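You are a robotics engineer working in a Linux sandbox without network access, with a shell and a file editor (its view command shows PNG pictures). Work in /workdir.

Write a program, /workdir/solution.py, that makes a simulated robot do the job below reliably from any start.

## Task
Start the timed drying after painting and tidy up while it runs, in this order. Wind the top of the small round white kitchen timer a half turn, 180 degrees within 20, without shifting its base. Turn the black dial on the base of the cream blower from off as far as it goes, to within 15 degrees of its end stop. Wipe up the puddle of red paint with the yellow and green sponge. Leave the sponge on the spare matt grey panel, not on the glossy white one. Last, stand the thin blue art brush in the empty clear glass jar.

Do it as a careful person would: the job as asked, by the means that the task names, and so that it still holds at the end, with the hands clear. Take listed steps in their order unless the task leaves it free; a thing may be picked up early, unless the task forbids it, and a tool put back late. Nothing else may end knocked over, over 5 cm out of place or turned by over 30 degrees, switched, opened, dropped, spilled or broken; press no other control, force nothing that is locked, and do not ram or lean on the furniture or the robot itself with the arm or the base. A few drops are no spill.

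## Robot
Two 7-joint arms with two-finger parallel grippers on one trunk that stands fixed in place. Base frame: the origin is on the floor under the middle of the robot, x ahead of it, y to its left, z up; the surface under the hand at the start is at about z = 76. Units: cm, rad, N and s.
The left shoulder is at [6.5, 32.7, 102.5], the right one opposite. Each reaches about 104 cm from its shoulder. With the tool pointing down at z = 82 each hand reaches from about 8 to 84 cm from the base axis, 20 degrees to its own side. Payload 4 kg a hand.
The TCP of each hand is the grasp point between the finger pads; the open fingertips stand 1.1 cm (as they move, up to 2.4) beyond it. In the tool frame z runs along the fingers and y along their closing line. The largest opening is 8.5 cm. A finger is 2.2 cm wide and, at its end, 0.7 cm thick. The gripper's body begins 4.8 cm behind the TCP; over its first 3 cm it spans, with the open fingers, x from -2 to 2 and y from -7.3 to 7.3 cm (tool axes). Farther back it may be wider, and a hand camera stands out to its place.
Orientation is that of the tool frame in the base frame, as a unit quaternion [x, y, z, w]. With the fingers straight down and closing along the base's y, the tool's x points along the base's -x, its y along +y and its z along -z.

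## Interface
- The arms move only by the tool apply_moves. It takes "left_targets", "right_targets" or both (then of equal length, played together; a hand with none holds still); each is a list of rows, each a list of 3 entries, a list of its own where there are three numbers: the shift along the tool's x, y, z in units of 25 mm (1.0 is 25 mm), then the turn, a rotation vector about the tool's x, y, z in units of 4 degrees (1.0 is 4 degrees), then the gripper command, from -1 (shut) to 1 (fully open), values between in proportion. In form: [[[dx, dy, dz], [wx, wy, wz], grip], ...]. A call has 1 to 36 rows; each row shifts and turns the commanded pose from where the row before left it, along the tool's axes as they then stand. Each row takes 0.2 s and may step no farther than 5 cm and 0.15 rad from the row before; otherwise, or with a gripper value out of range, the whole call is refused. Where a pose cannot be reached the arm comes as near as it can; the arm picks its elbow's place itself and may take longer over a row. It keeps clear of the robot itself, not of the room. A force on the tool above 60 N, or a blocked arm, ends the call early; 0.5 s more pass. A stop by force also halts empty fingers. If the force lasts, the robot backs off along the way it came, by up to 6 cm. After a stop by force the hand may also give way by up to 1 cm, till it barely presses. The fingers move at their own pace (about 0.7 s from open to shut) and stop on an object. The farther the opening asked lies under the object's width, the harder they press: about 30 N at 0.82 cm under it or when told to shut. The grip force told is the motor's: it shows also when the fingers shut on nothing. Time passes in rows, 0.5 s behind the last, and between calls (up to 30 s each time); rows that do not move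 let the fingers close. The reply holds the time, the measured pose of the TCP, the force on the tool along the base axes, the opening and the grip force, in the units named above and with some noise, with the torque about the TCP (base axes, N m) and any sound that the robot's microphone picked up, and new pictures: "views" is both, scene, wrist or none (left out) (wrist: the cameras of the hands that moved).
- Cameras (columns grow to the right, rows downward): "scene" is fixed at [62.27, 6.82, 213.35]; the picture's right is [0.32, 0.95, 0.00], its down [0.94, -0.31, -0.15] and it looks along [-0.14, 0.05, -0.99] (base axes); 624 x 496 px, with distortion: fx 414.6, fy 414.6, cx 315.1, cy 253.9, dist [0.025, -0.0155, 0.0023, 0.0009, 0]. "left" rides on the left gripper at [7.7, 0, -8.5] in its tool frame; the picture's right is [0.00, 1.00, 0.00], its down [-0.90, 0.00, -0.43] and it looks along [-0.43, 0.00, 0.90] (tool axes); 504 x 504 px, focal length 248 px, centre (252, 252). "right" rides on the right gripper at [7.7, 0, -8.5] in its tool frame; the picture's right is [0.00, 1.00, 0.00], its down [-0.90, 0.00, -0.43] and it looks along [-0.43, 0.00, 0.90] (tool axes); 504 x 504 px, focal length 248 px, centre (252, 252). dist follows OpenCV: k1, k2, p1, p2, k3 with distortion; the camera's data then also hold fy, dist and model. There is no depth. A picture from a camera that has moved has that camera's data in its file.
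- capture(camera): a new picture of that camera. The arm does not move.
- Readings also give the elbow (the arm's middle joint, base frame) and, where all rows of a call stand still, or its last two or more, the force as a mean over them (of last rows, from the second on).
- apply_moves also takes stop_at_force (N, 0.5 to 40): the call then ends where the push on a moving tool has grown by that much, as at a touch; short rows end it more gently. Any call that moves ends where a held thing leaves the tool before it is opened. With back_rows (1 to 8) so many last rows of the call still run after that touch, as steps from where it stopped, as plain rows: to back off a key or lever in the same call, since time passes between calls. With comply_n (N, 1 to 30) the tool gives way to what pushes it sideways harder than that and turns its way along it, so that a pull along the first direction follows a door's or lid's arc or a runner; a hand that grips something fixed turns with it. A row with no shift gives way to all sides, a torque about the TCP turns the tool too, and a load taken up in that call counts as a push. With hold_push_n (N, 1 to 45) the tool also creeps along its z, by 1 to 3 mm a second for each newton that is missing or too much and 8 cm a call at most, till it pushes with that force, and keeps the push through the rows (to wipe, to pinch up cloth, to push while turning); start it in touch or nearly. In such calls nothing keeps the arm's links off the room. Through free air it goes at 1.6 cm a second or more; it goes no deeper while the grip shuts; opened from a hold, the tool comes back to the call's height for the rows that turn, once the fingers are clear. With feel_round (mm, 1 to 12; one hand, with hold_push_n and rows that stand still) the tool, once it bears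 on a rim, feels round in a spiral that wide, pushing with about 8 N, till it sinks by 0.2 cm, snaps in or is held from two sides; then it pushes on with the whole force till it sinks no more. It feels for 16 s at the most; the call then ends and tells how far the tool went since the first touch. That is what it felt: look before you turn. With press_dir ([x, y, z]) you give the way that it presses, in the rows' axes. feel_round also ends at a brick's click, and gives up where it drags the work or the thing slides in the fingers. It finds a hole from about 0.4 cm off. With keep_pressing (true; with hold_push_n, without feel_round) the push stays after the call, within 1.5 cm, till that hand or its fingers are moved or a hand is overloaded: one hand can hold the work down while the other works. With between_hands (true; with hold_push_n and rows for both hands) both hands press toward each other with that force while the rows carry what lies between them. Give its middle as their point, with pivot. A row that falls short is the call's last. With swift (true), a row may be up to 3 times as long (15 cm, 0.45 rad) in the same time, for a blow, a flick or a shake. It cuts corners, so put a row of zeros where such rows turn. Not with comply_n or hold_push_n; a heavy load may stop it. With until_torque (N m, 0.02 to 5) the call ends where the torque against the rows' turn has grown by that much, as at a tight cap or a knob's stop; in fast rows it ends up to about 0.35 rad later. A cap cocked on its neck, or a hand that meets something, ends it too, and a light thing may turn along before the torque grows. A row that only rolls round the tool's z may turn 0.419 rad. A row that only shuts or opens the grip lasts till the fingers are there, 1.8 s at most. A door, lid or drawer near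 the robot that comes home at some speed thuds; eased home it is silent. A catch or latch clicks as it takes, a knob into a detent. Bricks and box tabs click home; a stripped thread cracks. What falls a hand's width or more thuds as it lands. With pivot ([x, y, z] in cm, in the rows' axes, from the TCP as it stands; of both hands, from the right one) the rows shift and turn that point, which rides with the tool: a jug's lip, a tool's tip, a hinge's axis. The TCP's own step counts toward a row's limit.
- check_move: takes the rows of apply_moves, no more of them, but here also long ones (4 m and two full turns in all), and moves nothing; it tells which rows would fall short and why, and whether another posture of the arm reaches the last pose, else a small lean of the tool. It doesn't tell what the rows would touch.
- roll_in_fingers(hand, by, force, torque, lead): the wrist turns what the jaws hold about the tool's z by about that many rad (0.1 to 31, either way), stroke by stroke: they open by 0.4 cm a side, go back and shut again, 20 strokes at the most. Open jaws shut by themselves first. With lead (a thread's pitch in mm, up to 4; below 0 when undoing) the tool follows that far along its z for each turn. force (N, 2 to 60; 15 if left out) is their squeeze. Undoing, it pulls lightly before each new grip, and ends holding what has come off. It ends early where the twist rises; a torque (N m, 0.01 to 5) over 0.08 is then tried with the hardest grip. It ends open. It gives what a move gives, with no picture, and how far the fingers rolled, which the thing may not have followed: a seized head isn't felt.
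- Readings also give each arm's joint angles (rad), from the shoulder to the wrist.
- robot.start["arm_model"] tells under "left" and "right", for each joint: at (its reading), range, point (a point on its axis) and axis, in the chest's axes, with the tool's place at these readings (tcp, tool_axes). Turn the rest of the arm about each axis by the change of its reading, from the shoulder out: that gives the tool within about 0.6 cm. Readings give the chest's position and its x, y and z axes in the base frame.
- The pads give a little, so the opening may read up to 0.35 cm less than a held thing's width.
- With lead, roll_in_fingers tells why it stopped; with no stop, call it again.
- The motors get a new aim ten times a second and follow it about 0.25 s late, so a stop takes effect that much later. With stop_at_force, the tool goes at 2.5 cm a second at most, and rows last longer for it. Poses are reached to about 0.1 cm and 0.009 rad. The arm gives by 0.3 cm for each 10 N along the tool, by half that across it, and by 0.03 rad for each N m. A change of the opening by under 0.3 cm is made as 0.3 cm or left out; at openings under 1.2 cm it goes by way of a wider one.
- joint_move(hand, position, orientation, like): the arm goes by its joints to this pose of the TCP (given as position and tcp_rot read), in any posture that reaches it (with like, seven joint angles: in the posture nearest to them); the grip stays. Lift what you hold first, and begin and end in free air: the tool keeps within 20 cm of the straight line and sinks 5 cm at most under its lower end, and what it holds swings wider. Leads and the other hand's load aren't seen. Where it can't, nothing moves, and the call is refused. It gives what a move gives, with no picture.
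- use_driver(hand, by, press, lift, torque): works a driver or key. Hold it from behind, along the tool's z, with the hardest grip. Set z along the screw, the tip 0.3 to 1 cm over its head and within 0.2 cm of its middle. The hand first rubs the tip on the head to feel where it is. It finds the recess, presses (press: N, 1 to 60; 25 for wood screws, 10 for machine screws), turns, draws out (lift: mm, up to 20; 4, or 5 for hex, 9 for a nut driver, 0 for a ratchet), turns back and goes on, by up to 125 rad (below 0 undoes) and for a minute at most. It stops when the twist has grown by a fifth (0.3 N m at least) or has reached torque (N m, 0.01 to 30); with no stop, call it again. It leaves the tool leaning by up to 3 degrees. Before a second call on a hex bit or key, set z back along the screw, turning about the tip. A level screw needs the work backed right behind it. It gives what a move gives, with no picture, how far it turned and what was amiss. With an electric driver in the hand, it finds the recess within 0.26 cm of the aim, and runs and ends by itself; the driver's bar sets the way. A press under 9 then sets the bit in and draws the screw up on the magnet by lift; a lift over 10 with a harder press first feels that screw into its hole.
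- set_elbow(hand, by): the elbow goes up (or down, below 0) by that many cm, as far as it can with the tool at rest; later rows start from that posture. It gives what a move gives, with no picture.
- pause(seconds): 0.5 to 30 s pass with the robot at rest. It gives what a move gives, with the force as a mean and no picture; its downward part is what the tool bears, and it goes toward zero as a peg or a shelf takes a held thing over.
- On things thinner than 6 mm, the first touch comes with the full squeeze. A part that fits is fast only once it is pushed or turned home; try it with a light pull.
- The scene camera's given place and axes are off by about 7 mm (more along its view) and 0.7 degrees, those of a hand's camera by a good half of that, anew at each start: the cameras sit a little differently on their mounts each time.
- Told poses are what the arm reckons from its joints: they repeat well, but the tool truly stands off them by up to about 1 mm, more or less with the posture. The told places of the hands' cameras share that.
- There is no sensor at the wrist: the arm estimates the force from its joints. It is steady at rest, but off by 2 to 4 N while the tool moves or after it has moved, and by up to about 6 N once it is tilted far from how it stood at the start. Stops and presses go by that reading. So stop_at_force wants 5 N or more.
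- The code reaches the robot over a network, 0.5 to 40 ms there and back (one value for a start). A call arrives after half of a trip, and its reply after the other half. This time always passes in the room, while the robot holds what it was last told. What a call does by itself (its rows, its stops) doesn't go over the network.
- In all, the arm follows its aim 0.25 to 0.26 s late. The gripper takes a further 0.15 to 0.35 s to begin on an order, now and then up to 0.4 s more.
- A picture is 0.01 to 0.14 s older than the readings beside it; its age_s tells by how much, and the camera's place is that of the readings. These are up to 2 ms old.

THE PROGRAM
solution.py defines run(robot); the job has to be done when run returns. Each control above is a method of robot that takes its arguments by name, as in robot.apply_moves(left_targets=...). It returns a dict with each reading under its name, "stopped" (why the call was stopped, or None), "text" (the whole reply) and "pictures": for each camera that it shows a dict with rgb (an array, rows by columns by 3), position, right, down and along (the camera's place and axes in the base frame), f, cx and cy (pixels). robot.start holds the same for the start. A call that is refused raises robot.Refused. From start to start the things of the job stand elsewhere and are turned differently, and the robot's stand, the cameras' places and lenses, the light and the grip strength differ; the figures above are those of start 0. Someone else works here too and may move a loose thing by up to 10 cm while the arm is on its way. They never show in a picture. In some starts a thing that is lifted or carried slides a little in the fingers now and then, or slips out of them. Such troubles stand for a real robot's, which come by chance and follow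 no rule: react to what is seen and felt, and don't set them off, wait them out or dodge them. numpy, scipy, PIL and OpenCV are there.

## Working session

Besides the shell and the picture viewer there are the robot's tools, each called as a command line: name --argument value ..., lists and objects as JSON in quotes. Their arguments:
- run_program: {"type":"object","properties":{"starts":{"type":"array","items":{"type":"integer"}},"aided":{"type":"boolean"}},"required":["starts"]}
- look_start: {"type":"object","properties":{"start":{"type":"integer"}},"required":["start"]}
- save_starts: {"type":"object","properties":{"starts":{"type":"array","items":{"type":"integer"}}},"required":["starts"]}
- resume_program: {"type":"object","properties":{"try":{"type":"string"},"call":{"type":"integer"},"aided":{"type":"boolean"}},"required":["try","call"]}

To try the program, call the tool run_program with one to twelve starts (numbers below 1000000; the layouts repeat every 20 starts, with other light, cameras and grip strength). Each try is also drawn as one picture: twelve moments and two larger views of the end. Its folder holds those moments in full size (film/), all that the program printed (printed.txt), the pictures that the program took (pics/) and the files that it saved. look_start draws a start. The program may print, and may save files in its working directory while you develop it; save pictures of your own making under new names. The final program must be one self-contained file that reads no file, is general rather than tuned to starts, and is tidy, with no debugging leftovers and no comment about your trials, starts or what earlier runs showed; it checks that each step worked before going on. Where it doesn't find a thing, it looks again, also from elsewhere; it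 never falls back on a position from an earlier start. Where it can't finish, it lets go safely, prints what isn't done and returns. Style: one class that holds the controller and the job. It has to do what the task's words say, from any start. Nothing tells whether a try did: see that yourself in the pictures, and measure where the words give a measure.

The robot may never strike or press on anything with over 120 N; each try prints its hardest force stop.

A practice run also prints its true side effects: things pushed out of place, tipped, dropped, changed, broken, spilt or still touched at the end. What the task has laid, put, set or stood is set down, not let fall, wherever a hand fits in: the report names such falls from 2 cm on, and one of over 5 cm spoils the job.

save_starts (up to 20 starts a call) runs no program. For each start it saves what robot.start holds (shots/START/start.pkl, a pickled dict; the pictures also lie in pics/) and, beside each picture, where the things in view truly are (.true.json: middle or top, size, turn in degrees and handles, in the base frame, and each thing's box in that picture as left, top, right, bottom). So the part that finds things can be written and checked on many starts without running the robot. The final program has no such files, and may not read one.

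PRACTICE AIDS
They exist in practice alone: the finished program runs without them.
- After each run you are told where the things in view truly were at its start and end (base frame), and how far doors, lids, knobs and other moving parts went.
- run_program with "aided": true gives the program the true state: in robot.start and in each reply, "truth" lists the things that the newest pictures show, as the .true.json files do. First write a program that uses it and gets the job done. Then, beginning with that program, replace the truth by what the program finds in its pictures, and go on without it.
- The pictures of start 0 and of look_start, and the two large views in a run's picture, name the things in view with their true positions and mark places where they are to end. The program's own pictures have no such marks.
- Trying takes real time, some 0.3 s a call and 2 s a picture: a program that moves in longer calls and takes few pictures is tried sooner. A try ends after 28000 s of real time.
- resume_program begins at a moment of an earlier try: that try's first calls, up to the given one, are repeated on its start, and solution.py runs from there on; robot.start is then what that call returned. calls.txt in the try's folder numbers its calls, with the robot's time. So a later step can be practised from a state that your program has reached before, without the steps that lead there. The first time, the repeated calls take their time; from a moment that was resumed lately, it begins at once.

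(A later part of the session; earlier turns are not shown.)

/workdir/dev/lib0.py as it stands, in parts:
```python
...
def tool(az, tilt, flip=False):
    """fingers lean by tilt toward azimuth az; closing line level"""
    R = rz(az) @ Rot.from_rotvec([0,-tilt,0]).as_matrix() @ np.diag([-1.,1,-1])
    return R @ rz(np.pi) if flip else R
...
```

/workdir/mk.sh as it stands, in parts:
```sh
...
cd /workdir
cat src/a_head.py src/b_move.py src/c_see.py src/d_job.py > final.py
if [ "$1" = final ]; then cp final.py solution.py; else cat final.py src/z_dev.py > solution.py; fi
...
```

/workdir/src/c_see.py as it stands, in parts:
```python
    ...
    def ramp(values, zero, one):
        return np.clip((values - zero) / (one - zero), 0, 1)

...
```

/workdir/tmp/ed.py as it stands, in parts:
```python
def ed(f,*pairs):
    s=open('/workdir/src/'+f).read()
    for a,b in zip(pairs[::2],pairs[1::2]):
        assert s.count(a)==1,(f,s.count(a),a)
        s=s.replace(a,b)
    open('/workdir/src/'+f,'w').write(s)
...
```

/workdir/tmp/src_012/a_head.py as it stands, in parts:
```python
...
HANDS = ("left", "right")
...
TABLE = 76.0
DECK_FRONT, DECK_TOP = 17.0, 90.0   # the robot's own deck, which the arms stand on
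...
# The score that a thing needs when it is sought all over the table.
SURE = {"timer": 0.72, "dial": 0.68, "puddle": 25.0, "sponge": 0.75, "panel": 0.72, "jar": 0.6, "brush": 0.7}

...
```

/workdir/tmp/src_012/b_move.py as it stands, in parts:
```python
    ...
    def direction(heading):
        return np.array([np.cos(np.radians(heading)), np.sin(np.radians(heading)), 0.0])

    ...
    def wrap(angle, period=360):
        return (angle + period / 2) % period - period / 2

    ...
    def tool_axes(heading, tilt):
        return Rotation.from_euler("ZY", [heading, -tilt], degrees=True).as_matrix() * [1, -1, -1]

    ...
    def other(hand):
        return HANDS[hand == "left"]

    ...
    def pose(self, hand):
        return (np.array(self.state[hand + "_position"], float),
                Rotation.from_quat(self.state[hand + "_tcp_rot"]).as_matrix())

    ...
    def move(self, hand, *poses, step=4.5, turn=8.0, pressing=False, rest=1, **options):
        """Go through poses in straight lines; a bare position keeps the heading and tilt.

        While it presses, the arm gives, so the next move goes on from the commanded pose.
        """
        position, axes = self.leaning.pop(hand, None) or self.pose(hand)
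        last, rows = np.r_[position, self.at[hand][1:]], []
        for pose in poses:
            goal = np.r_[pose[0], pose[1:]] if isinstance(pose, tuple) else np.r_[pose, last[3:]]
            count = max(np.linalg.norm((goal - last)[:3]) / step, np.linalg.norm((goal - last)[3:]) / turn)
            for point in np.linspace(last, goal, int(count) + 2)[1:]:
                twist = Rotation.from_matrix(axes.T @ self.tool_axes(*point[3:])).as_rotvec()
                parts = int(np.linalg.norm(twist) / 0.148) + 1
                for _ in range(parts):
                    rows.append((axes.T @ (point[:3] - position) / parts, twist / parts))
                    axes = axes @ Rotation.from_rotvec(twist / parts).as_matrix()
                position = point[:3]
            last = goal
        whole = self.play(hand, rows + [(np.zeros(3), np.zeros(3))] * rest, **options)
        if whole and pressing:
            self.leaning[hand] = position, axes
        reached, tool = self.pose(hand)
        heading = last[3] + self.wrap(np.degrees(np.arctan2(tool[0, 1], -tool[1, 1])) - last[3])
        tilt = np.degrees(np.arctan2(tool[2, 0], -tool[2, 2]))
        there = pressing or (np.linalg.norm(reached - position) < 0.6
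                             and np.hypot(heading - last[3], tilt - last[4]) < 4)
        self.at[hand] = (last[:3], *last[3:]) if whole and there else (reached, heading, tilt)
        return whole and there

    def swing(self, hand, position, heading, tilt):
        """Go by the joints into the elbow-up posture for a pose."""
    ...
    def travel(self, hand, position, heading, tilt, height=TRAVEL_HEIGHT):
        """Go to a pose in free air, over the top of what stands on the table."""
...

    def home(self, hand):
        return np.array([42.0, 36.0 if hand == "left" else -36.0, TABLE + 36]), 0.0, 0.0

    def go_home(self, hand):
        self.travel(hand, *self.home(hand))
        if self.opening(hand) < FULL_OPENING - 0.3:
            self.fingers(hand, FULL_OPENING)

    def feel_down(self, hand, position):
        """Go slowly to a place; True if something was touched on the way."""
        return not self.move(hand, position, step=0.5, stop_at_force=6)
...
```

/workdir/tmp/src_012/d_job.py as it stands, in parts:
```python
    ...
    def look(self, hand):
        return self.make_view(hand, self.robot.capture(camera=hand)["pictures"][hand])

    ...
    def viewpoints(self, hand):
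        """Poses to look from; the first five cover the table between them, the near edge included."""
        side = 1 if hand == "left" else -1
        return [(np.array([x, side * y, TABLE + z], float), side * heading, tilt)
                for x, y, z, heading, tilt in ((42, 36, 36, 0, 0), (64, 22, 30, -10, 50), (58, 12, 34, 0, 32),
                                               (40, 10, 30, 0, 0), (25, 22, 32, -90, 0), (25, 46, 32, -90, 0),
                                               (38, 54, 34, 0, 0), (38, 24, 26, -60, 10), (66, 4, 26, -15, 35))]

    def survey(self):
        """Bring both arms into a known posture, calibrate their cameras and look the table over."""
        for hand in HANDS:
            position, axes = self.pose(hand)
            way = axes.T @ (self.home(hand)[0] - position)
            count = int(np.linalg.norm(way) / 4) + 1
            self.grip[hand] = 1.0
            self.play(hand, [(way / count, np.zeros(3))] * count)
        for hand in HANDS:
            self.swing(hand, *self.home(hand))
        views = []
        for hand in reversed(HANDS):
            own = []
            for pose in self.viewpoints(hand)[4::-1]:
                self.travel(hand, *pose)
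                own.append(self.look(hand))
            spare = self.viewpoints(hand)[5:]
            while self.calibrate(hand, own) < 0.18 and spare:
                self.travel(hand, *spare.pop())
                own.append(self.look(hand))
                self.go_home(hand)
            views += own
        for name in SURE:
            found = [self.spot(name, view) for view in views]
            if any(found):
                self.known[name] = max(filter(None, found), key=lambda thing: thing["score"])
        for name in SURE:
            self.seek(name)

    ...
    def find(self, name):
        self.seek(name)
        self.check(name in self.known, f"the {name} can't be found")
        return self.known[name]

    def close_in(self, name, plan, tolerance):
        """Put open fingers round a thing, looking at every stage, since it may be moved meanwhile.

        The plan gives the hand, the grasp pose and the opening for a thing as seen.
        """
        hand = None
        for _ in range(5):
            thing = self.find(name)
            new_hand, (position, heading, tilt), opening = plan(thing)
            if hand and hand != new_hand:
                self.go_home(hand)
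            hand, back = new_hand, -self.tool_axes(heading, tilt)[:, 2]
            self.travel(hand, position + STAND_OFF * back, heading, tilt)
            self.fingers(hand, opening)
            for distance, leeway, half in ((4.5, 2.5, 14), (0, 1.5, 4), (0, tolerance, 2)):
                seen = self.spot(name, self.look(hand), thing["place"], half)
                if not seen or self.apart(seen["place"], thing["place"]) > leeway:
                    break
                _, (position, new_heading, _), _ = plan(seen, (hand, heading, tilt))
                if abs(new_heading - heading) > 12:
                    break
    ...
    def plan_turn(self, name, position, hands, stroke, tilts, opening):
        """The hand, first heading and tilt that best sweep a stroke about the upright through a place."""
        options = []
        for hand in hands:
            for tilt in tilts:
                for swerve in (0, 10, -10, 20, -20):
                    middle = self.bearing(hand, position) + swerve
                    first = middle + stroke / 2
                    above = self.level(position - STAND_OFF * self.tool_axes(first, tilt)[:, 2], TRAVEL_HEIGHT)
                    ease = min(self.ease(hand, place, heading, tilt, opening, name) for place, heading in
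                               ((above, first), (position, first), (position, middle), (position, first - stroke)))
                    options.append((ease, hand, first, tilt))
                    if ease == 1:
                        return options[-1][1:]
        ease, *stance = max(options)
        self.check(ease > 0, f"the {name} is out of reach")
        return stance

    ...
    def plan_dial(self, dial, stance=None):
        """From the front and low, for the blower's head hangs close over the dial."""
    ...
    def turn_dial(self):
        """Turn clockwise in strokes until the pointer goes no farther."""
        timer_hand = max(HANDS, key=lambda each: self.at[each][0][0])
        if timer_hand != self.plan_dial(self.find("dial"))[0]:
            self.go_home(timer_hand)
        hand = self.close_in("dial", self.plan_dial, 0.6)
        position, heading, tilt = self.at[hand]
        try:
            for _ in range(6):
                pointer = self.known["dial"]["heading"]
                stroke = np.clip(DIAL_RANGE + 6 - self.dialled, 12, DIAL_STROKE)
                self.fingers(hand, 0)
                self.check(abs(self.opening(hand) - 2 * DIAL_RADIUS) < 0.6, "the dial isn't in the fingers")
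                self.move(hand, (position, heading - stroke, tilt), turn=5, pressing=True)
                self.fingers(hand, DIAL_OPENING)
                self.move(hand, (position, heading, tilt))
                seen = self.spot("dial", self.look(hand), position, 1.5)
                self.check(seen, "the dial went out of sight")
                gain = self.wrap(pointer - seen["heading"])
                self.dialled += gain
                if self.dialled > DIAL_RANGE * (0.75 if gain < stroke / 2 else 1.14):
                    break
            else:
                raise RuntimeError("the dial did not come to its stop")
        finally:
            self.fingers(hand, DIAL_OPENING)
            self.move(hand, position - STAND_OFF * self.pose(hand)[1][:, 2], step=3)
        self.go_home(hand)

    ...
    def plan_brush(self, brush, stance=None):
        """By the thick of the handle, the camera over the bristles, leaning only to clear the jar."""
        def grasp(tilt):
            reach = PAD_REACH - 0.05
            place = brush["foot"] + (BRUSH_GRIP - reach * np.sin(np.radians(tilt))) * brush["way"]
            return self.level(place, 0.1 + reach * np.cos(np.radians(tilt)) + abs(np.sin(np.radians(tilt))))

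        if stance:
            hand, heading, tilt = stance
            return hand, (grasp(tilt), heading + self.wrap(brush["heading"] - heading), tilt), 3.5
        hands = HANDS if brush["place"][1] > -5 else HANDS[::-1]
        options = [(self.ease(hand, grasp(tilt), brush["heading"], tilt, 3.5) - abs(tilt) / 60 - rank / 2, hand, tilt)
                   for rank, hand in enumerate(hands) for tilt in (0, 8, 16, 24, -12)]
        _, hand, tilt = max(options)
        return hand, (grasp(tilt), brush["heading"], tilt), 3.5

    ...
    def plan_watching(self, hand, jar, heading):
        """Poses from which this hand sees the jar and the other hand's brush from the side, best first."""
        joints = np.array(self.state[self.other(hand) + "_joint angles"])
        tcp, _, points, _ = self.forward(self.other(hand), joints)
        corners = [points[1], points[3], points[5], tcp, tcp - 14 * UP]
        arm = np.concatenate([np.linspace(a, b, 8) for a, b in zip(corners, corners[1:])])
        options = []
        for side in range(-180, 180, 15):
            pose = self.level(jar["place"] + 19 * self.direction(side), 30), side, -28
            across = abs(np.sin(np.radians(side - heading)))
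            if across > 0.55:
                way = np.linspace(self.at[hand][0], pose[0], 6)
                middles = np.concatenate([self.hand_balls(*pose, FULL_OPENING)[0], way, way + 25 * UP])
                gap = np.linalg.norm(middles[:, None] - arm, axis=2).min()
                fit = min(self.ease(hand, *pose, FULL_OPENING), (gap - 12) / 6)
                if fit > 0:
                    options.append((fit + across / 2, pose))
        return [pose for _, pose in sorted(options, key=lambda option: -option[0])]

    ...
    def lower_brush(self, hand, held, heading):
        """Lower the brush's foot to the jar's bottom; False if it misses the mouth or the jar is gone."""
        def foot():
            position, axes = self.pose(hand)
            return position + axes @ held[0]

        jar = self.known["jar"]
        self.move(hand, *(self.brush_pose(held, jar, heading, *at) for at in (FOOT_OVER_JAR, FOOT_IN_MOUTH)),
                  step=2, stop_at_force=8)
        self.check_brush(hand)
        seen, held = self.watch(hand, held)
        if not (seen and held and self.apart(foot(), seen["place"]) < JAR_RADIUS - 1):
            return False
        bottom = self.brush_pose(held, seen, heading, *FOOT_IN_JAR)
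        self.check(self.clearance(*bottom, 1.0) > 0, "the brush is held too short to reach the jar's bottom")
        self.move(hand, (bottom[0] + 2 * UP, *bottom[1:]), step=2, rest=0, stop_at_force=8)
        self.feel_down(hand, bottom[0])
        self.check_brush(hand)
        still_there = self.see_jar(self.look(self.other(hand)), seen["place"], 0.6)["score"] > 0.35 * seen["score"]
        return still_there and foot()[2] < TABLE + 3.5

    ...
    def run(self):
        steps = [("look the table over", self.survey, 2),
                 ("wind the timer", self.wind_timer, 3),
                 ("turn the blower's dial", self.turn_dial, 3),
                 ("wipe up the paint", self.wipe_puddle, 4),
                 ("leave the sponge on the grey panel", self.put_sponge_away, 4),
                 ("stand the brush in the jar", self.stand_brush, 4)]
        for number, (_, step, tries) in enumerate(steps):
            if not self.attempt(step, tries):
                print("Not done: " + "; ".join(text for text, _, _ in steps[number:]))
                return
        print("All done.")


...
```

```bash
cd /workdir; cat > tmp/e.py <<'E'
from ed import *
ed('a_head.py','"jar": 0.6,','"jar": 0.85,')
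ed('b_move.py',
'''        last, rows = np.r_[position, self.at[hand][1:]], []
''','''        last, rows = np.r_[position, self.at[hand][1:]], []
''',
'''        heading = last[3] + self.wrap(np.degrees(np.arctan2(tool[0, 1], -tool[1, 1])) - last[3])
''','''        halfway = (self.at[hand][1] + last[3]) / 2
        heading = halfway + self.wrap(np.degrees(np.arctan2(tool[0, 1], -tool[1, 1])) - halfway)
''',
'''    def home(self, hand):
        return np.array([42.0, 36.0 if hand == "left" else -36.0, TABLE + 36]), 0.0, 0.0

    def go_home(self, hand):
        self.travel(hand, *self.home(hand))
''','''    def go_home(self, hand):
        """Park a hand high at its own side, open and out of the other one's way."""
        side = 1 if hand == "left" else -1
        home = np.array([38, 54 * side, TABLE + 36])
        if np.linalg.norm(self.pose(hand)[0] - home) > 1:
            self.travel(hand, home, 20 * side, 0)
''')
ed('d_job.py',
'''            way = axes.T @ (self.home(hand)[0] - position)''','''            way = axes.T @ (self.viewpoints(hand)[0][0] - position)''',
'''            self.swing(hand, *self.home(hand))''','''            self.swing(hand, *self.viewpoints(hand)[0])''',
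'''                own.append(self.look(hand))
                self.go_home(hand)
            views += own
''','''                own.append(self.look(hand))
            self.go_home(hand)
            views += own
''',
'''        hand = None
        for _ in range(5):
            thing = self.find(name)
            new_hand, (position, heading, tilt), opening = plan(thing)
            if hand and hand != new_hand:
                self.go_home(hand)
            hand, back = new_hand, -self.tool_axes(heading, tilt)[:, 2]
''','''        for _ in range(6):
            thing = self.find(name)
            hand, (position, heading, tilt), opening = plan(thing)
            back = -self.tool_axes(heading, tilt)[:, 2]
            self.go_home(self.other(hand))
''',
'''        timer_hand = max(HANDS, key=lambda each: self.at[each][0][0])
        if timer_hand != self.plan_dial(self.find("dial"))[0]:
            self.go_home(timer_hand)
''','',
'''        options = [(self.ease(hand, grasp(tilt), brush["heading"], tilt, 3.5) - abs(tilt) / 60 - rank / 2, hand, tilt)
                   for rank, hand in enumerate(hands) for tilt in (0, 8, 16, 24, -12)]
        _, hand, tilt = max(options)
''','''        options = []
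        for hand in hands:
            for tilt in (0, 8, 16, 24, -12):
                ease = self.ease(hand, grasp(tilt), brush["heading"], tilt, 3.5)
                options.append((min(ease, 0.2), hand == hands[0], ease - abs(tilt) / 60, hand, tilt))
        *_, hand, tilt = max(options)
''',
'''                if fit > 0:
                    options.append((fit + across / 2, pose))
''','''                table_behind = self.ramp((jar["place"] - 12 * self.direction(side))[0], DECK_FRONT, DECK_FRONT + 8)
                if fit > 0:
                    options.append((fit + across / 2 + table_behind / 3, pose))
''',
'''> 0.35 * seen["score"]''','''> 0.55 * seen["score"]''',
'''self.stand_brush, 4)]''','''self.stand_brush, 7)]''',
'''self.wipe_puddle, 4)''','''self.wipe_puddle, 6)''',
'''self.put_sponge_away, 4)''','''self.put_sponge_away, 6)''',
)
E
(cd tmp; python e.py); grep -n "self.home(" src/*.py; ./mk.sh
```

```text
1086 final.py
```

run_program --starts '[12,13,14,15,16,17,18,19]' --aided true

```text
start 12: the program ran to its end; ended at 237 s after 143 calls; force stops 0; side effects: none; picture: runs/013_start12/film.png
truly, at the start (base frame, cm): dial middle [71.5, -3.5, 80.8], turned to 0.0 degrees (shut 0.0, open 355.0); blower dial middle [91.8, 5.9, 81.3], turned to -0.0 degrees (shut 0.0, open 100.0); sponge middle [25.4, 0.8, 77.6]; bare panel top [34.6, -36.9, 76.8], turned -89.0 degrees; art brush middle [32.3, 44.0, 76.5], turned -109.0 degrees; rinsing jar middle [46.2, 16.0, 80.7], turned 65.0 degrees; veined round pebble middle [49.1, 6.0, 76.7], turned 66.0 degrees; chipped pebble middle [50.6, 6.0, 76.8], turned 111.0 degrees; round pebble middle [50.0, 4.4, 76.9], turned -29.0 degrees; large angular pebble middle [52.9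, 5.9, 77.1], turned -136.0 degrees; large speckled angular pebble middle [50.0, -18.4, 77.0], turned 53.0 degrees; large long pebble middle [49.5, -10.8, 76.8], turned -49.0 degrees; small angular pebble middle [51.2, -16.5, 76.7], turned -151.0 degrees; chipped pebble middle [50.1, -20.3, 76.8], turned -110.0 degrees; large long pebble middle [49.2, -8.1, 76.8], turned 97.0 degrees; round pebble middle [50.6, -9.9, 76.7], turned -37.0 degrees
truly, at the end (base frame, cm): dial middle [71.5, -3.4, 80.8], turned to 178.3 degrees (shut 0.0, open 355.0); blower dial middle [91.6, 6.3, 81.3], turned to 100.0 degrees (shut 0.0, open 100.0); sponge middle [34.4, -36.5, 78.4]; bare panel top [34.6, -36.9, 76.8], turned -89.0 degrees; art brush middle [46.1, 13.1, 85.9], turned -89.0 degrees; rinsing jar middle [46.2, 16.0, 80.7], turned 65.0 degrees; chipped pebble middle [50.6, 6.0, 76.8], turned 111.0 degrees; large angular pebble middle [52.9, 5.9, 77.1], turned -136.0 degrees; round pebble middle [50.0, 4.4, 76.9], turned -29.0 degrees; angular pebble middle [54.7, 5.0, 76.8], turned 112.0 degrees; speckled chipped pebble middle [56.3, 5.7, 76.8], turned 171.0 degrees; paper sheet middle [65.0, 35.0, 76.0], its own corners [[50.2, 45.5, 76.0], [50.2, 24.5, 76.1], [79.9, 24.5, 76.1], [79.9, 45.5, 76.0]], 100% lying open; veined angular pebble middle [51.9, 3.6, 76.7], turned 40.0 degrees; glued panel middle [65.7, 35.7, 76.4], turned -88.0 degrees; speckled round pebble middle [50.0, 2.7, 76.7], turned -142.0 degrees; angular pebble middle [53.7, 3.5, 76.9], turned -60.0 degrees
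truly, parts that move: dial turns from 0 (shut) to 355 (open) degrees: 0 at the start, 0 to 192.4 on the way, 178.3 at the end; blower dial turns from 0 (shut) to 100 (open) degrees: -0 at the start, -0 to 100 on the way, 100 at the end; blower fan turns from 0 (shut) to 360 (open) degrees: -0 at the start, -0 to 197129 on the way, 197129 at the end
All done.

start 13: the program ran to its end; ended at 135 s after 73 calls; force stops 0; side effects: sponge was laid on the spill, not wiped over it; picture: runs/013_start13/film.png
truly, at the start (base frame, cm): dial middle [79.5, 5.4, 80.8], turned to 0.0 degrees (shut 0.0, open 355.0); blower dial middle [91.8, 5.9, 81.3], turned to -0.0 degrees (shut 0.0, open 100.0); sponge middle [31.3, -11.6, 77.6]; bare panel top [35.6, -31.8, 76.8], turned -161.0 degrees; art brush middle [45.8, 64.7, 76.5], turned 67.0 degrees; rinsing jar middle [34.9, 17.3, 80.7], turned -174.0 degrees; large long pebble middle [49.5, -10.8, 76.8], turned -49.0 degrees; large long pebble middle [49.2, -8.1, 76.8], turned 97.0 degrees; round pebble middle [50.6, -9.9, 76.7], turned -37.0 degrees; large angular pebble middle [50.8, -6.7, 77.0], turned 99.0 degrees; speckled round pebble middle [49.7, -4.6, 76.8], turned -159.0 degrees; large speckled angular pebble middle [50.0, -18.4, 77.0], turned 53.0 degrees; round pebble middle [49.5, -2.4, 77.0], turned 125.0 degrees; large veined round pebble middle [52.3, -8.6, 76.9], turned 54.0 degrees; angular pebble middle [52.3, -10.7, 76.8], turned 97.0 degrees; chipped pebble middle [50.1, -20.3, 76.8], turned -110.0 degrees
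truly, at the end (base frame, cm): dial middle [79.5, 5.4, 80.8], turned to 190.6 degrees (shut 0.0, open 355.0); blower dial middle [91.8, 5.9, 81.3], turned to 0.0 degrees (shut 0.0, open 100.0); sponge middle [31.3, -11.6, 77.6]; bare panel top [35.6, -31.8, 76.8], turned -161.0 degrees; art brush middle [45.8, 64.7, 76.5], turned 67.0 degrees; rinsing jar middle [34.9, 17.3, 80.7], turned -174.0 degrees; sorting dish middle [55.0, -43.5, 77.4], turned -90.0 degrees; round pebble middle [49.4, -34.8, 76.7], turned 66.0 degrees; bare panel middle [35.6, -31.8, 76.4], turned -159.0 degrees; veined angular pebble middle [50.9, -34.0, 76.9], turned 114.0 degrees; round pebble middle [52.3, -35.0, 76.8], turned 47.0 degrees; round pebble middle [49.4, -33.0, 76.7], turned -12.0 degrees; angular pebble middle [52.2, -33.6, 76.8], turned -104.0 degrees; veined round pebble middle [54.1, -34.6, 77.0], turned -78.0 degrees; angular pebble middle [50.8, -31.8, 76.9], turned -129.0 degrees; small veined chipped pebble middle [49.3, -31.3, 76.6], turned 115.0 degrees
truly, parts that move: dial turns from 0 (shut) to 355 (open) degrees: 0 at the start, 0 to 193.8 on the way, 190.6 at the end; blower dial turns from 0 (shut) to 100 (open) degrees: -0 at the start, -0 to -0 on the way, 0 at the end; blower fan turns from 0 (shut) to 360 (open) degrees: -0 at the start, -0 to -0 on the way, -0 at the end
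turn_dial: the dial is out of reach
turn_dial: the dial is out of reach
turn_dial: the dial is out of reach
Not done: turn the blower's dial; wipe up the paint; leave the sponge on the grey panel; stand the brush in the jar

start 14: the program ran to its end; ended at 853 s after 496 calls; force stops 0; side effects: none; picture: runs/013_start14/film.png
truly, at the start (base frame, cm): dial middle [75.0, -1.2, 80.8], turned to 0.0 degrees (shut 0.0, open 355.0); blower dial middle [91.8, 5.9, 81.3], turned to -0.0 degrees (shut 0.0, open 100.0); sponge middle [39.6, -13.1, 77.6]; bare panel top [33.9, -40.0, 76.8], turned 54.0 degrees; art brush middle [28.3, 51.8, 76.5], turned -84.0 degrees; rinsing jar middle [44.3, 20.2, 80.7], turned -164.0 degrees; veined round pebble middle [49.1, 6.0, 76.7], turned 66.0 degrees; chipped pebble middle [50.6, 6.0, 76.8], turned 111.0 degrees; large long pebble middle [49.2, -8.1, 76.8], turned 97.0 degrees; large long pebble middle [49.5, -10.8, 76.8], turned -49.0 degrees; round pebble middle [50.0, 4.4, 76.9], turned -29.0 degrees; large angular pebble middle [52.9, 5.9, 77.1], turned -136.0 degrees; speckled round pebble middle [49.7, -4.6, 76.8], turned -159.0 degrees; round pebble middle [50.6, -9.9, 76.7], turned -37.0 degrees; large angular pebble middle [50.8, -6.7, 77.0], turned 99.0 degrees; round pebble middle [49.5, -2.4, 77.0], turned 125.0 degrees
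truly, at the end (base frame, cm): dial middle [75.3, -1.1, 80.8], turned to 116.9 degrees (shut 0.0, open 355.0); blower dial middle [91.7, 5.8, 81.3], turned to 100.0 degrees (shut 0.0, open 100.0); sponge middle [33.4, -39.7, 78.4]; bare panel top [33.9, -40.0, 76.8], turned 54.0 degrees; art brush middle [28.2, 51.8, 76.5], turned -85.0 degrees; rinsing jar middle [44.3, 20.2, 80.7], turned -164.0 degrees; bare panel middle [33.9, -40.0, 76.4], turned 56.0 degrees; sorting dish middle [55.0, -43.5, 77.4], turned -90.0 degrees; round pebble middle [49.4, -34.8, 76.7], turned 66.0 degrees; veined angular pebble middle [50.9, -34.0, 76.9], turned 114.0 degrees; round pebble middle [52.3, -35.0, 76.8], turned 47.0 degrees; round pebble middle [49.4, -33.0, 76.7], turned -12.0 degrees; angular pebble middle [52.2, -33.6, 76.8], turned -104.0 degrees; veined round pebble middle [54.1, -34.6, 77.0], turned -78.0 degrees; glue brush middle [35.0, 80.0, 76.4], turned -90.0 degrees; angular pebble middle [50.8, -31.8, 76.9], turned -129.0 degrees
truly, parts that move: dial turns from 0 (shut) to 355 (open) degrees: 0 at the start, 0 to 191.8 on the way, 116.9 at the end; blower dial turns from 0 (shut) to 100 (open) degrees: -0 at the start, -0 to 100 on the way, 100 at the end; blower fan turns from 0 (shut) to 360 (open) degrees: -0 at the start, -0 to 201809 on the way, 201809 at the end
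stand_brush: the brush doesn't go into the jar
stand_brush: the brush doesn't go into the jar
stand_brush: the brush doesn't go into the jar
stand_brush: the brush doesn't go into the jar
stand_brush: the brush doesn't go into the jar
stand_brush: the brush doesn't go into the jar
stand_brush: the brush doesn't go into the jar
Not done: stand the brush in the jar

start 15: the program ran to its end; ended at 248 s after 145 calls; force stops 0; side effects: none; picture: runs/013_start15/film.png
truly, at the start (base frame, cm): dial middle [77.1, 3.5, 80.8], turned to 0.0 degrees (shut 0.0, open 355.0); blower dial middle [91.8, 5.9, 81.3], turned to -0.0 degrees (shut 0.0, open 100.0); sponge middle [25.8, -11.6, 77.6]; bare panel top [32.9, -37.4, 76.8], turned -97.0 degrees; art brush middle [37.9, 42.7, 76.5], turned 86.0 degrees; rinsing jar middle [27.0, 12.5, 80.7], turned -149.0 degrees; large long pebble middle [49.2, -8.1, 76.8], turned 97.0 degrees; large long pebble middle [49.5, -10.8, 76.8], turned -49.0 degrees; round pebble middle [50.6, -9.9, 76.7], turned -37.0 degrees; speckled round pebble middle [49.7, -4.6, 76.8], turned -159.0 degrees; large angular pebble middle [50.8, -6.7, 77.0], turned 99.0 degrees; round pebble middle [49.5, -2.4, 77.0], turned 125.0 degrees; large speckled angular pebble middle [50.0, -18.4, 77.0], turned 53.0 degrees; large veined round pebble middle [52.3, -8.6, 76.9], turned 54.0 degrees; angular pebble middle [52.3, -10.7, 76.8], turned 97.0 degrees; round pebble middle [51.8, -4.7, 76.8], turned -108.0 degrees
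truly, at the end (base frame, cm): dial middle [77.3, 3.2, 80.8], turned to 177.4 degrees (shut 0.0, open 355.0); blower dial middle [91.5, 5.9, 81.3], turned to 100.0 degrees (shut 0.0, open 100.0); sponge middle [32.8, -37.3, 78.4]; bare panel top [32.9, -37.4, 76.8], turned -97.0 degrees; art brush middle [25.2, 10.2, 85.9], turned -134.0 degrees; rinsing jar middle [27.0, 12.5, 80.7], turned -149.0 degrees; veined round pebble middle [49.1, 6.0, 76.7], turned 66.0 degrees; small long pebble middle [50.0, 7.2, 76.6], turned -166.0 degrees; chipped pebble middle [50.6, 6.0, 76.8], turned 111.0 degrees; small veined round pebble middle [49.0, 3.6, 76.6], turned -67.0 degrees; round pebble middle [50.0, 4.4, 76.9], turned -29.0 degrees; small veined angular pebble middle [51.5, 7.0, 76.7], turned 22.0 degrees; speckled round pebble middle [50.0, 2.7, 76.7], turned -142.0 degrees; large angular pebble middle [52.9, 5.9, 77.1], turned -136.0 degrees; veined angular pebble middle [51.9, 3.6, 76.7], turned 40.0 degrees; small chipped pebble middle [49.0, 0.5, 76.6], turned -116.0 degrees
truly, parts that move: dial turns from 0 (shut) to 355 (open) degrees: 0 at the start, 0 to 191.7 on the way, 177.4 at the end; blower dial turns from 0 (shut) to 100 (open) degrees: -0 at the start, -0 to 100 on the way, 100 at the end; blower fan turns from 0 (shut) to 360 (open) degrees: -0 at the start, -0 to 215069 on the way, 215069 at the end
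All done.

start 16: the program ran to its end; ended at 249 s after 144 calls; force stops 0; side effects: none; picture: runs/013_start16/film.png
truly, at the start (base frame, cm): dial middle [74.2, -8.1, 80.8], turned to 0.0 degrees (shut 0.0, open 355.0); blower dial middle [91.8, 5.9, 81.3], turned to -0.0 degrees (shut 0.0, open 100.0); sponge middle [24.2, 5.8, 77.6]; bare panel top [33.9, -31.0, 76.8], turned 144.0 degrees; art brush middle [44.8, 25.3, 76.5], turned -104.0 degrees; rinsing jar middle [28.0, 35.7, 80.7], turned -172.0 degrees; measuring jug middle [73.0, -68.0, 98.2], turned -30.0 degrees; sorting dish middle [55.0, -43.5, 77.4], turned -90.0 degrees; round pebble middle [49.4, -34.8, 76.7], turned 66.0 degrees; round pebble middle [52.3, -35.0, 76.8], turned 47.0 degrees; veined angular pebble middle [50.9, -34.0, 76.9], turned 114.0 degrees; small veined round pebble middle [55.6, -35.4, 76.7], turned -138.0 degrees; veined round pebble middle [54.1, -34.6, 77.0], turned -78.0 degrees; veined round pebble middle [49.1, 6.0, 76.7], turned 66.0 degrees; round pebble middle [49.4, -33.0, 76.7], turned -12.0 degrees; angular pebble middle [52.2, -33.6, 76.8], turned -104.0 degrees
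truly, at the end (base frame, cm): dial middle [74.1, -8.1, 80.8], turned to 176.6 degrees (shut 0.0, open 355.0); blower dial middle [91.7, 5.9, 81.3], turned to 100.0 degrees (shut 0.0, open 100.0); sponge middle [33.9, -30.9, 78.4]; bare panel top [33.9, -31.0, 76.8], turned 144.0 degrees; art brush middle [27.7, 32.8, 85.9], turned -93.0 degrees; rinsing jar middle [28.0, 35.7, 80.7], turned -172.0 degrees; large angular pebble middle [52.9, 5.9, 77.1], turned -136.0 degrees; round pebble middle [50.0, 4.4, 76.9], turned -29.0 degrees; veined angular pebble middle [51.9, 3.6, 76.7], turned 40.0 degrees; angular pebble middle [53.7, 3.5, 76.9], turned -60.0 degrees; speckled chipped pebble middle [56.3, 5.7, 76.8], turned 171.0 degrees; long pebble middle [58.0, 6.2, 76.7], turned 101.0 degrees; speckled round pebble middle [51.5, 0.6, 77.0], turned -163.0 degrees; large speckled long pebble middle [55.2, 2.8, 76.9], turned 74.0 degrees; angular pebble middle [58.0, 4.3, 76.8], turned -86.0 degrees; speckled angular pebble middle [60.6, 6.8, 76.8], turned -110.0 degrees
truly, parts that move: dial turns from 0 (shut) to 355 (open) degrees: 0 at the start, 0 to 191.3 on the way, 176.6 at the end; blower dial turns from 0 (shut) to 100 (open) degrees: -0 at the start, -0 to 100 on the way, 100 at the end; blower fan turns from 0 (shut) to 360 (open) degrees: -0 at the start, -0 to 225131 on the way, 225131 at the end
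All done.

start 17: the program ran to its end; ended at 519 s after 306 calls; force stops 0; side effects: none; picture: runs/013_start17/film.png
truly, at the start (base frame, cm): dial middle [63.1, 19.5, 80.8], turned to 0.0 degrees (shut 0.0, open 355.0); blower dial middle [91.8, 10.9, 81.3], turned to -0.0 degrees (shut 0.0, open 100.0); sponge middle [27.6, -4.5, 77.6]; bare panel top [35.3, -36.0, 76.8], turned 153.0 degrees; art brush middle [26.0, 57.1, 76.5], turned -102.0 degrees; rinsing jar middle [33.5, 38.5, 80.7], turned -17.0 degrees; paper sheet middle [65.0, 40.0, 76.0], its own corners [[50.2, 50.5, 76.0], [50.2, 29.5, 76.1], [79.8, 29.5, 76.1], [79.9, 50.5, 76.0]], 100% lying open; glued panel middle [65.7, 40.7, 76.4], turned -88.0 degrees; kitchen timer middle [63.1, 19.5, 77.7], turned -144.0 degrees; large long pebble middle [49.2, -3.1, 76.8], turned 97.0 degrees; veined round pebble middle [49.1, 11.0, 76.7], turned 66.0 degrees; small veined angular pebble middle [48.9, -1.1, 76.7], turned 70.0 degrees; chipped pebble middle [50.6, 11.0, 76.8], turned 111.0 degrees; large angular pebble middle [52.9, 10.9, 77.1], turned -136.0 degrees; speckled round pebble middle [49.7, 0.4, 76.8], turned -159.0 degrees; large long pebble middle [49.5, -5.8, 76.8], turned -49.0 degrees
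truly, at the end (base frame, cm): dial middle [63.3, 19.4, 80.8], turned to 153.9 degrees (shut 0.0, open 355.0); blower dial middle [91.6, 11.1, 81.3], turned to 100.0 degrees (shut 0.0, open 100.0); sponge middle [35.5, -35.5, 78.4]; bare panel top [35.3, -36.0, 76.8], turned 153.0 degrees; art brush middle [33.3, 58.2, 76.4], turned -93.0 degrees; rinsing jar middle [33.5, 38.5, 80.7], turned -17.0 degrees; bare panel middle [35.3, -36.0, 76.4], turned 155.0 degrees; sorting dish middle [55.0, -38.5, 77.4], turned -90.0 degrees; round pebble middle [49.4, -29.8, 76.7], turned 66.0 degrees; round pebble middle [52.4, -30.0, 76.8], turned 47.0 degrees
truly, parts that move: dial turns from 0 (shut) to 355 (open) degrees: 0 at the start, 0 to 192.9 on the way, 153.9 at the end; blower dial turns from 0 (shut) to 100 (open) degrees: -0 at the start, -0 to 100 on the way, 100 at the end; blower fan turns from 0 (shut) to 360 (open) degrees: -0 at the start, -0 to 215849 on the way, 215849 at the end
stand_brush: there is no place to watch the jar from
stand_brush: there is no place to watch the jar from
stand_brush: there is no place to watch the jar from
stand_brush: there is no place to watch the jar from
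stand_brush: there is no place to watch the jar from
stand_brush: there is no place to watch the jar from
stand_brush: there is no place to watch the jar from
Not done: stand the brush in the jar

start 18: the program ran to its end; ended at 255 s after 147 calls; force stops 0; side effects: none; picture: runs/013_start18/film.png
truly, at the start (base frame, cm): dial middle [70.9, -7.5, 80.8], turned to 0.0 degrees (shut 0.0, open 355.0); blower dial middle [91.8, 10.9, 81.3], turned to -0.0 degrees (shut 0.0, open 100.0); sponge middle [32.7, -7.4, 77.6]; bare panel top [33.6, -30.9, 76.8], turned -111.0 degrees; art brush middle [37.5, 46.1, 76.5], turned 175.0 degrees; rinsing jar middle [33.3, 32.5, 80.7], turned 55.0 degrees; measuring jug middle [73.0, -63.0, 98.2], turned -30.0 degrees; sorting dish middle [55.0, -38.5, 77.4], turned -90.0 degrees; veined round pebble middle [49.1, 11.0, 76.7], turned 66.0 degrees; chipped pebble middle [50.6, 11.0, 76.8], turned 111.0 degrees; round pebble middle [50.0, 9.4, 76.9], turned -29.0 degrees; large angular pebble middle [52.9, 10.9, 77.1], turned -136.0 degrees; speckled round pebble middle [50.0, 7.7, 76.7], turned -142.0 degrees; veined angular pebble middle [51.9, 8.6, 76.7], turned 40.0 degrees; small veined round pebble middle [49.9, 6.3, 76.7], turned -80.0 degrees; angular pebble middle [53.7, 8.5, 76.9], turned -60.0 degrees
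truly, at the end (base frame, cm): dial middle [70.8, -7.3, 80.8], turned to 173.0 degrees (shut 0.0, open 355.0); blower dial middle [91.6, 11.4, 81.3], turned to 100.0 degrees (shut 0.0, open 100.0); sponge middle [33.5, -30.7, 78.4]; art brush middle [33.4, 29.6, 85.9], turned -90.0 degrees; rinsing jar middle [33.3, 32.5, 80.7], turned 55.0 degrees; veined round pebble middle [49.1, 11.0, 76.7], turned 66.0 degrees; chipped pebble middle [50.6, 11.0, 76.8], turned 111.0 degrees; large angular pebble middle [52.9, 10.9, 77.1], turned -136.0 degrees; round pebble middle [50.0, 9.4, 76.9], turned -29.0 degrees; veined angular pebble middle [51.9, 8.6, 76.7], turned 40.0 degrees; speckled round pebble middle [50.0, 7.7, 76.7], turned -142.0 degrees; angular pebble middle [54.7, 10.0, 76.8], turned 112.0 degrees; angular pebble middle [53.7, 8.5, 76.9], turned -60.0 degrees; speckled chipped pebble middle [56.3, 10.7, 76.8], turned 171.0 degrees; round pebble middle [52.9, 7.0, 76.7], turned 158.0 degrees; speckled round pebble middle [51.5, 5.6, 77.0], turned -163.0 degrees
truly, parts that move: dial turns from 0 (shut) to 355 (open) degrees: 0 at the start, 0 to 188.3 on the way, 173 at the end; blower dial turns from 0 (shut) to 100 (open) degrees: -0 at the start, -0 to 100 on the way, 100 at the end; blower fan turns from 0 (shut) to 360 (open) degrees: -0 at the start, -0 to 212573 on the way, 212573 at the end
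All done.

start 19: the program ran to its end; ended at 239 s after 143 calls; force stops 0; side effects: none; picture: runs/013_start19/film.png
truly, at the start (base frame, cm): dial middle [56.4, 17.1, 80.8], turned to 0.0 degrees (shut 0.0, open 355.0); blower dial middle [91.8, 5.9, 81.3], turned to -0.0 degrees (shut 0.0, open 100.0); sponge middle [27.6, -7.1, 77.6]; bare panel top [37.6, -24.8, 76.8], turned 178.0 degrees; art brush middle [35.1, 55.1, 76.5], turned -131.0 degrees; rinsing jar middle [29.1, 34.4, 80.7], turned -27.0 degrees; round pebble middle [49.5, -2.4, 77.0], turned 125.0 degrees; speckled round pebble middle [49.7, -4.6, 76.8], turned -159.0 degrees; large long pebble middle [49.2, -8.1, 76.8], turned 97.0 degrees; speckled round pebble middle [50.0, -0.5, 76.7], turned 147.0 degrees; small veined round pebble middle [49.9, 1.3, 76.7], turned -80.0 degrees; large angular pebble middle [50.8, -6.7, 77.0], turned 99.0 degrees; speckled round pebble middle [50.0, 2.7, 76.7], turned -142.0 degrees; speckled round pebble middle [51.5, 0.6, 77.0], turned -163.0 degrees; long pebble middle [51.3, -3.3, 76.7], turned -131.0 degrees; round pebble middle [51.5, -1.5, 76.8], turned -149.0 degrees
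truly, at the end (base frame, cm): dial middle [56.5, 17.1, 80.8], turned to 175.2 degrees (shut 0.0, open 355.0); blower dial middle [91.6, 6.0, 81.3], turned to 100.0 degrees (shut 0.0, open 100.0); sponge middle [37.5, -23.5, 78.4]; bare panel top [37.6, -24.8, 76.8], turned 178.0 degrees; art brush middle [29.2, 31.5, 85.9], turned -90.0 degrees; rinsing jar middle [29.1, 34.4, 80.7], turned -27.0 degrees; kitchen timer middle [56.5, 17.1, 77.7], turned 104.0 degrees; chipped pebble middle [50.6, 6.0, 76.8], turned 111.0 degrees; large angular pebble middle [52.9, 5.9, 77.1], turned -136.0 degrees; round pebble middle [50.0, 4.4, 76.9], turned -29.0 degrees; veined angular pebble middle [51.9, 3.6, 76.7], turned 40.0 degrees; speckled round pebble middle [50.0, 2.7, 76.7], turned -142.0 degrees; angular pebble middle [54.7, 5.0, 76.8], turned 112.0 degrees; angular pebble middle [53.7, 3.5, 76.9], turned -60.0 degrees; speckled chipped pebble middle [56.3, 5.7, 76.8], turned 171.0 degrees; long pebble middle [58.0, 6.2, 76.7], turned 101.0 degrees
truly, parts that move: dial turns from 0 (shut) to 355 (open) degrees: 0 at the start, 0 to 191.1 on the way, 175.2 at the end; blower dial turns from 0 (shut) to 100 (open) degrees: -0 at the start, -0 to 100 on the way, 100 at the end; blower fan turns from 0 (shut) to 360 (open) degrees: -0 at the start, -0 to 221933 on the way, 221933 at the end
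All done.
```

```bash
cd /workdir; tmp/L 013_start14 'STEP stand' | grep -v LOOK | sed -n 12,42p; echo; tmp/L 013_start17 'STEP stand' | grep -v LOOK | sed -n 1,24p; tmp/L 013_start13 'STEP surv' | grep -E 'SPOT (dial|timer)'
```

```text
 t=221.2 l n=3 p=[28.44 49.4 82.66] h=-84.6 t=16.2 F=[3.2, 0.2, -0.3] w=0.94 g=28.3 
 t=223.6 l n=6 p=[ 28.57 49.36 103.54] h=-83.8 t=-0.2 F=[0.9, 2.2, 0.8] w=0.94 g=28.8 
 t=228.5 l n=22 p=[ 45.86 22.63 103.46] h=59.5 t=0.1 F=[2.2, 0.1, 2.2] w=0.94 g=28.7 
 t=231.4 l n=12 p=[ 46.06 22.63 102.67] h=60.3 t=83.7 F=[1.1, -0.9, 1.2] w=0.94 g=29.1 
 t=235.5 r n=17 p=[ 53.95 3.69 106.08] h=-59.9 t=-28.1 F=[1.3, 0.4, 0.5] w=8.5 g=0.0 
 SPOT jar v35 [44.05 20.55] s=1.17 h=0 err [-0.25 0.35]
 WATCH (array([-13.52, -0. , -1.27]), array([ 0.97, -0. , 0.26])) ('err', array([0.08, 0.08, 0.17]))
 t=239.0 l n=6 p=[45.55 23.18 96.73] h=60.1 t=82.9 F=[1.9, -0.7, 1.5] w=0.94 g=29.1 {'stop_at_force': 8} 
 SPOT jar v36 [44.05 20.4 ] s=1.10 h=0 err [-0.25 0.2 ]
 WATCH (array([-13.53, 0. , -1.39]), array([ 0.97, -0. , 0.26])) ('err', array([ 0.03, -0.01, 0.21]))
 t=241.7 l n=3 p=[44.7 21.39 91.87] h=60.1 t=82.9 F=[2.1, -1.1, 1.4] w=0.94 g=28.7 {'stop_at_force': 8} 
 t=243.4 l n=6 p=[44.67 21.52 89.89] h=59.8 t=82.9 F=[2.2, 2.5, 2.5] w=0.94 g=28.7 {'stop_at_force': 6} 
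 t=245.3 l n=7 p=[ 44.61 21.55 102.77] h=59.8 t=82.9 F=[1.4, -0.1, 0.7] w=0.94 g=28.9 
 t=246.9 l n=2 p=[ 45.5 22.96 102.72] h=60.3 t=82.6 F=[2.8, -0.7, 2.4] w=0.94 g=29.0 
 t=248.0 r n=2 p=[ 53.56 3.93 106.01] h=-59.9 t=-28.0 F=[0.8, 0.4, 0.1] w=8.5 g=0.1 
 SPOT jar v38 [44.2 20.25] s=1.16 h=0 err [-0.1 0.05]
 WATCH (array([-13.47, 0. , -1.41]), array([0.96, 0. , 0.26])) ('err', array([0.1 , 0.08, 0.23]))
 t=251.3 l n=6 p=[45.72 22.89 96.7 ] h=59.8 t=83.6 F=[0.3, -0.9, 2.3] w=0.94 g=28.9 {'stop_at_force': 8} 
 SPOT jar v39 [44.05 20.4 ] s=1.09 h=0 err [-0.25 0.2 ]
 WATCH (array([-13.47, 0. , -1.42]), array([0.96, 0. , 0.26])) ('err', array([0.04, 0.07, 0.23]))
 t=254.1 l n=3 p=[44.67 21.35 91.76] h=60.2 t=83.1 F=[3.9, 0.4, 2.1] w=0.94 g=28.4 {'stop_at_force': 8} 
 t=255.6 l n=5 p=[44.63 21.52 89.93] h=59.8 t=83.5 F=[4.8, 0.3, 3.0] w=0.94 g=29.1 {'stop_at_force': 6} 
 t=257.5 l n=7 p=[ 44.55 21.48 102.62] h=60.2 t=83.4 F=[2.0, -0.4, 0.7] w=0.94 g=28.4 
 t=259.1 l n=2 p=[ 45.52 23.03 102.68] h=60.2 t=82.9 F=[1.6, 0.4, 1.1] w=0.94 g=28.6 
 t=260.1 r n=2 p=[ 53.57 3.91 106.01] h=-60.4 t=-28.0 F=[0.8, 0.1, 0.6] w=8.5 g=0.0 
 SPOT jar v41 [44.05 20.4 ] s=1.15 h=0 err [-0.25 0.2 ]
 WATCH (array([-13.47, 0. , -1.43]), array([ 0.96, -0. , 0.26])) ('err', array([0.03, 0.07, 0.18]))
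 t=263.5 l n=6 p=[45.54 22.98 96.79] h=59.7 t=83.4 F=[3.0, 1.0, 2.8] w=0.94 g=28.7 {'stop_at_force': 8} 
 SPOT jar v42 [44.05 20.4 ] s=1.08 h=0 err [-0.25 0.2 ]
 WATCH (array([-13.52, 0. , -1.45]), array([ 0.96, -0. , 0.27])) ('err', array([0.07, 0.03, 0.16]))
 t=266.2 l n=3 p=[44.67 21.44 91.81] h=60.2 t=83.5 F=[1.9, -1.4, 1.4] w=0.94 g=28.9 {'stop_at_force': 8} 

STEP stand_brush 231.3
 t=235.8 l n=19 p=[25.77 56.06 91.36] h=-102.0 t=8.0 F=[1.6, -0.2, 0.2] w=8.48 g=0.1 
 t=237.3 l n=1 p=[25.72 56.04 91.44] h=-102.0 t=8.0 F=[1.9, -0.3, -0.4] w=3.52 g=0.0 
 SPOT brush v39 [25.77 56.66] s=1.33 h=-102 err [-0.23 -0.44]
 t=238.9 l n=5 p=[25.42 54.96 83.03] h=-102.0 t=8.0 F=[-0.1, -0.4, -0.3] w=3.52 g=0.0 
 SPOT brush v40 [25.76 56.77] s=1.41 h=-102 err [-0.24 -0.33]
 t=239.7 l n=1 p=[25.43 54.96 83.04] h=-102.0 t=8.0 F=[-0.1, -0.6, -0.4] w=3.52 g=0.1 
 t=242.5 l n=11 p=[25.17 54.4 78.61] h=-102.0 t=8.0 F=[1.0, -0.5, -0.1] w=3.52 g=0.0 {'stop_at_force': 6} 
 SPOT brush v41 None 
 t=244.5 l n=7 p=[25.6 56.18 91.42] h=-102.0 t=8.0 F=[1.7, 0.4, -1.2] w=3.52 g=0.0 
 t=246.4 l n=7 p=[ 25.61 56.15 105.41] h=-102.0 t=8.0 F=[-0.8, -0.8, 0.3] w=3.52 g=0.1 
 SPOT brush v42 [33.89 57.62] s=0.97 h=-85 err [-0.31 -0.58]
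 t=248.5 l n=7 p=[34.13 54.83 91.37] h=-85.2 t=0.0 F=[-0.3, -0.8, 0.3] w=3.52 g=0.0 
 t=249.2 l n=1 p=[34.12 54.84 91.39] h=-85.2 t=0.0 F=[-0.4, -0.7, 0.4] w=3.52 g=0.1 
 SPOT brush v43 [33.94 57.87] s=1.34 h=-85 err [-0.26 -0.33]
 t=250.9 l n=5 p=[34.13 55.12 82.98] h=-85.2 t=0.1 F=[0.7, -0.2, -0.6] w=3.52 g=0.1 
 SPOT brush v44 [33.9 57.92] s=1.41 h=-86 err [-0.3 -0.28]
 t=251.7 l n=1 p=[34.17 55.25 83.02] h=-85.7 t=-0.1 F=[-0.2, -1.0, -1.1] w=3.52 g=0.1 
 t=254.4 l n=11 p=[34.08 55.14 78.33] h=-85.2 t=-0.1 F=[1.0, 0.5, -0.1] w=3.52 g=0.0 {'stop_at_force': 6} 
 SPOT brush v45 [33.9 57.96] s=1.36 h=-85 err [-0.3 -0.24]
 t=255.4 l n=2 p=[34.07 55.25 78.43] h=-85.7 t=-0.1 F=[0.8, 0.0, 0.4] w=3.52 g=0.0 
 t=256.7 l n=1 p=[34.07 55.25 78.42] h=-85.7 t=-0.1 F=[0.5, -0.3, 0.4] w=0.93 g=32.7 
 t=257.9 l n=3 p=[34.09 55.23 82.51] h=-85.2 t=-0.1 F=[0.4, -0.4, -0.6] w=0.93 g=33.2 
 t=262.1 l n=16 p=[ 33.65 34.98 103.26] h=-90.3 t=68.2 F=[1.8, 2.2, 0.3] w=0.93 g=32.7 
 SPOT timer v03 [79.24 5.25] s=0.78 h=0 err [-0.26 -0.15]
 SPOT timer v08 [79.37 5.32] s=0.84 h=0 err [-0.13 -0.08]
 SPOT timer v09 [79.41 5.35] s=0.85 h=0 err [-0.09 -0.05]
 SPOT dial v03 [91.79 5.96] s=0.80 h=12 err [-0.01 0.06]
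 SPOT dial v04 [91.71 5.96] s=0.73 h=14 err [-0.09 0.06]
 SPOT dial v08 [91.97 5.8 ] s=0.83 h=14 err [ 0.17 -0.1 ]
 SPOT dial v09 [91.82 5.77] s=0.79 h=10 err [ 0.02 -0.13]
 SPOT timer v11 [79.46 5.33] s=0.94 h=0 err [-0.04 -0.07]
 SPOT timer v12 [79.48 5.3 ] s=0.96 h=0 err [-0.02 -0.1 ]
 SPOT timer v13 [79.47 5.33] s=0.96 h=0 err [-0.03 -0.07]
 SPOT timer v14 [79.52 5.47] s=0.94 h=0 err [0.02 0.07]
 SPOT dial v15 [91.75 5.8 ] s=0.88 h=12 err [-0.05 -0.1 ]
 SPOT dial v16 [91.72 5.84] s=0.88 h=10 err [-0.08 -0.06]
 SPOT dial v17 [92.92 4.52] s=0.44 h=186 err [ 1.12 -1.38]
```

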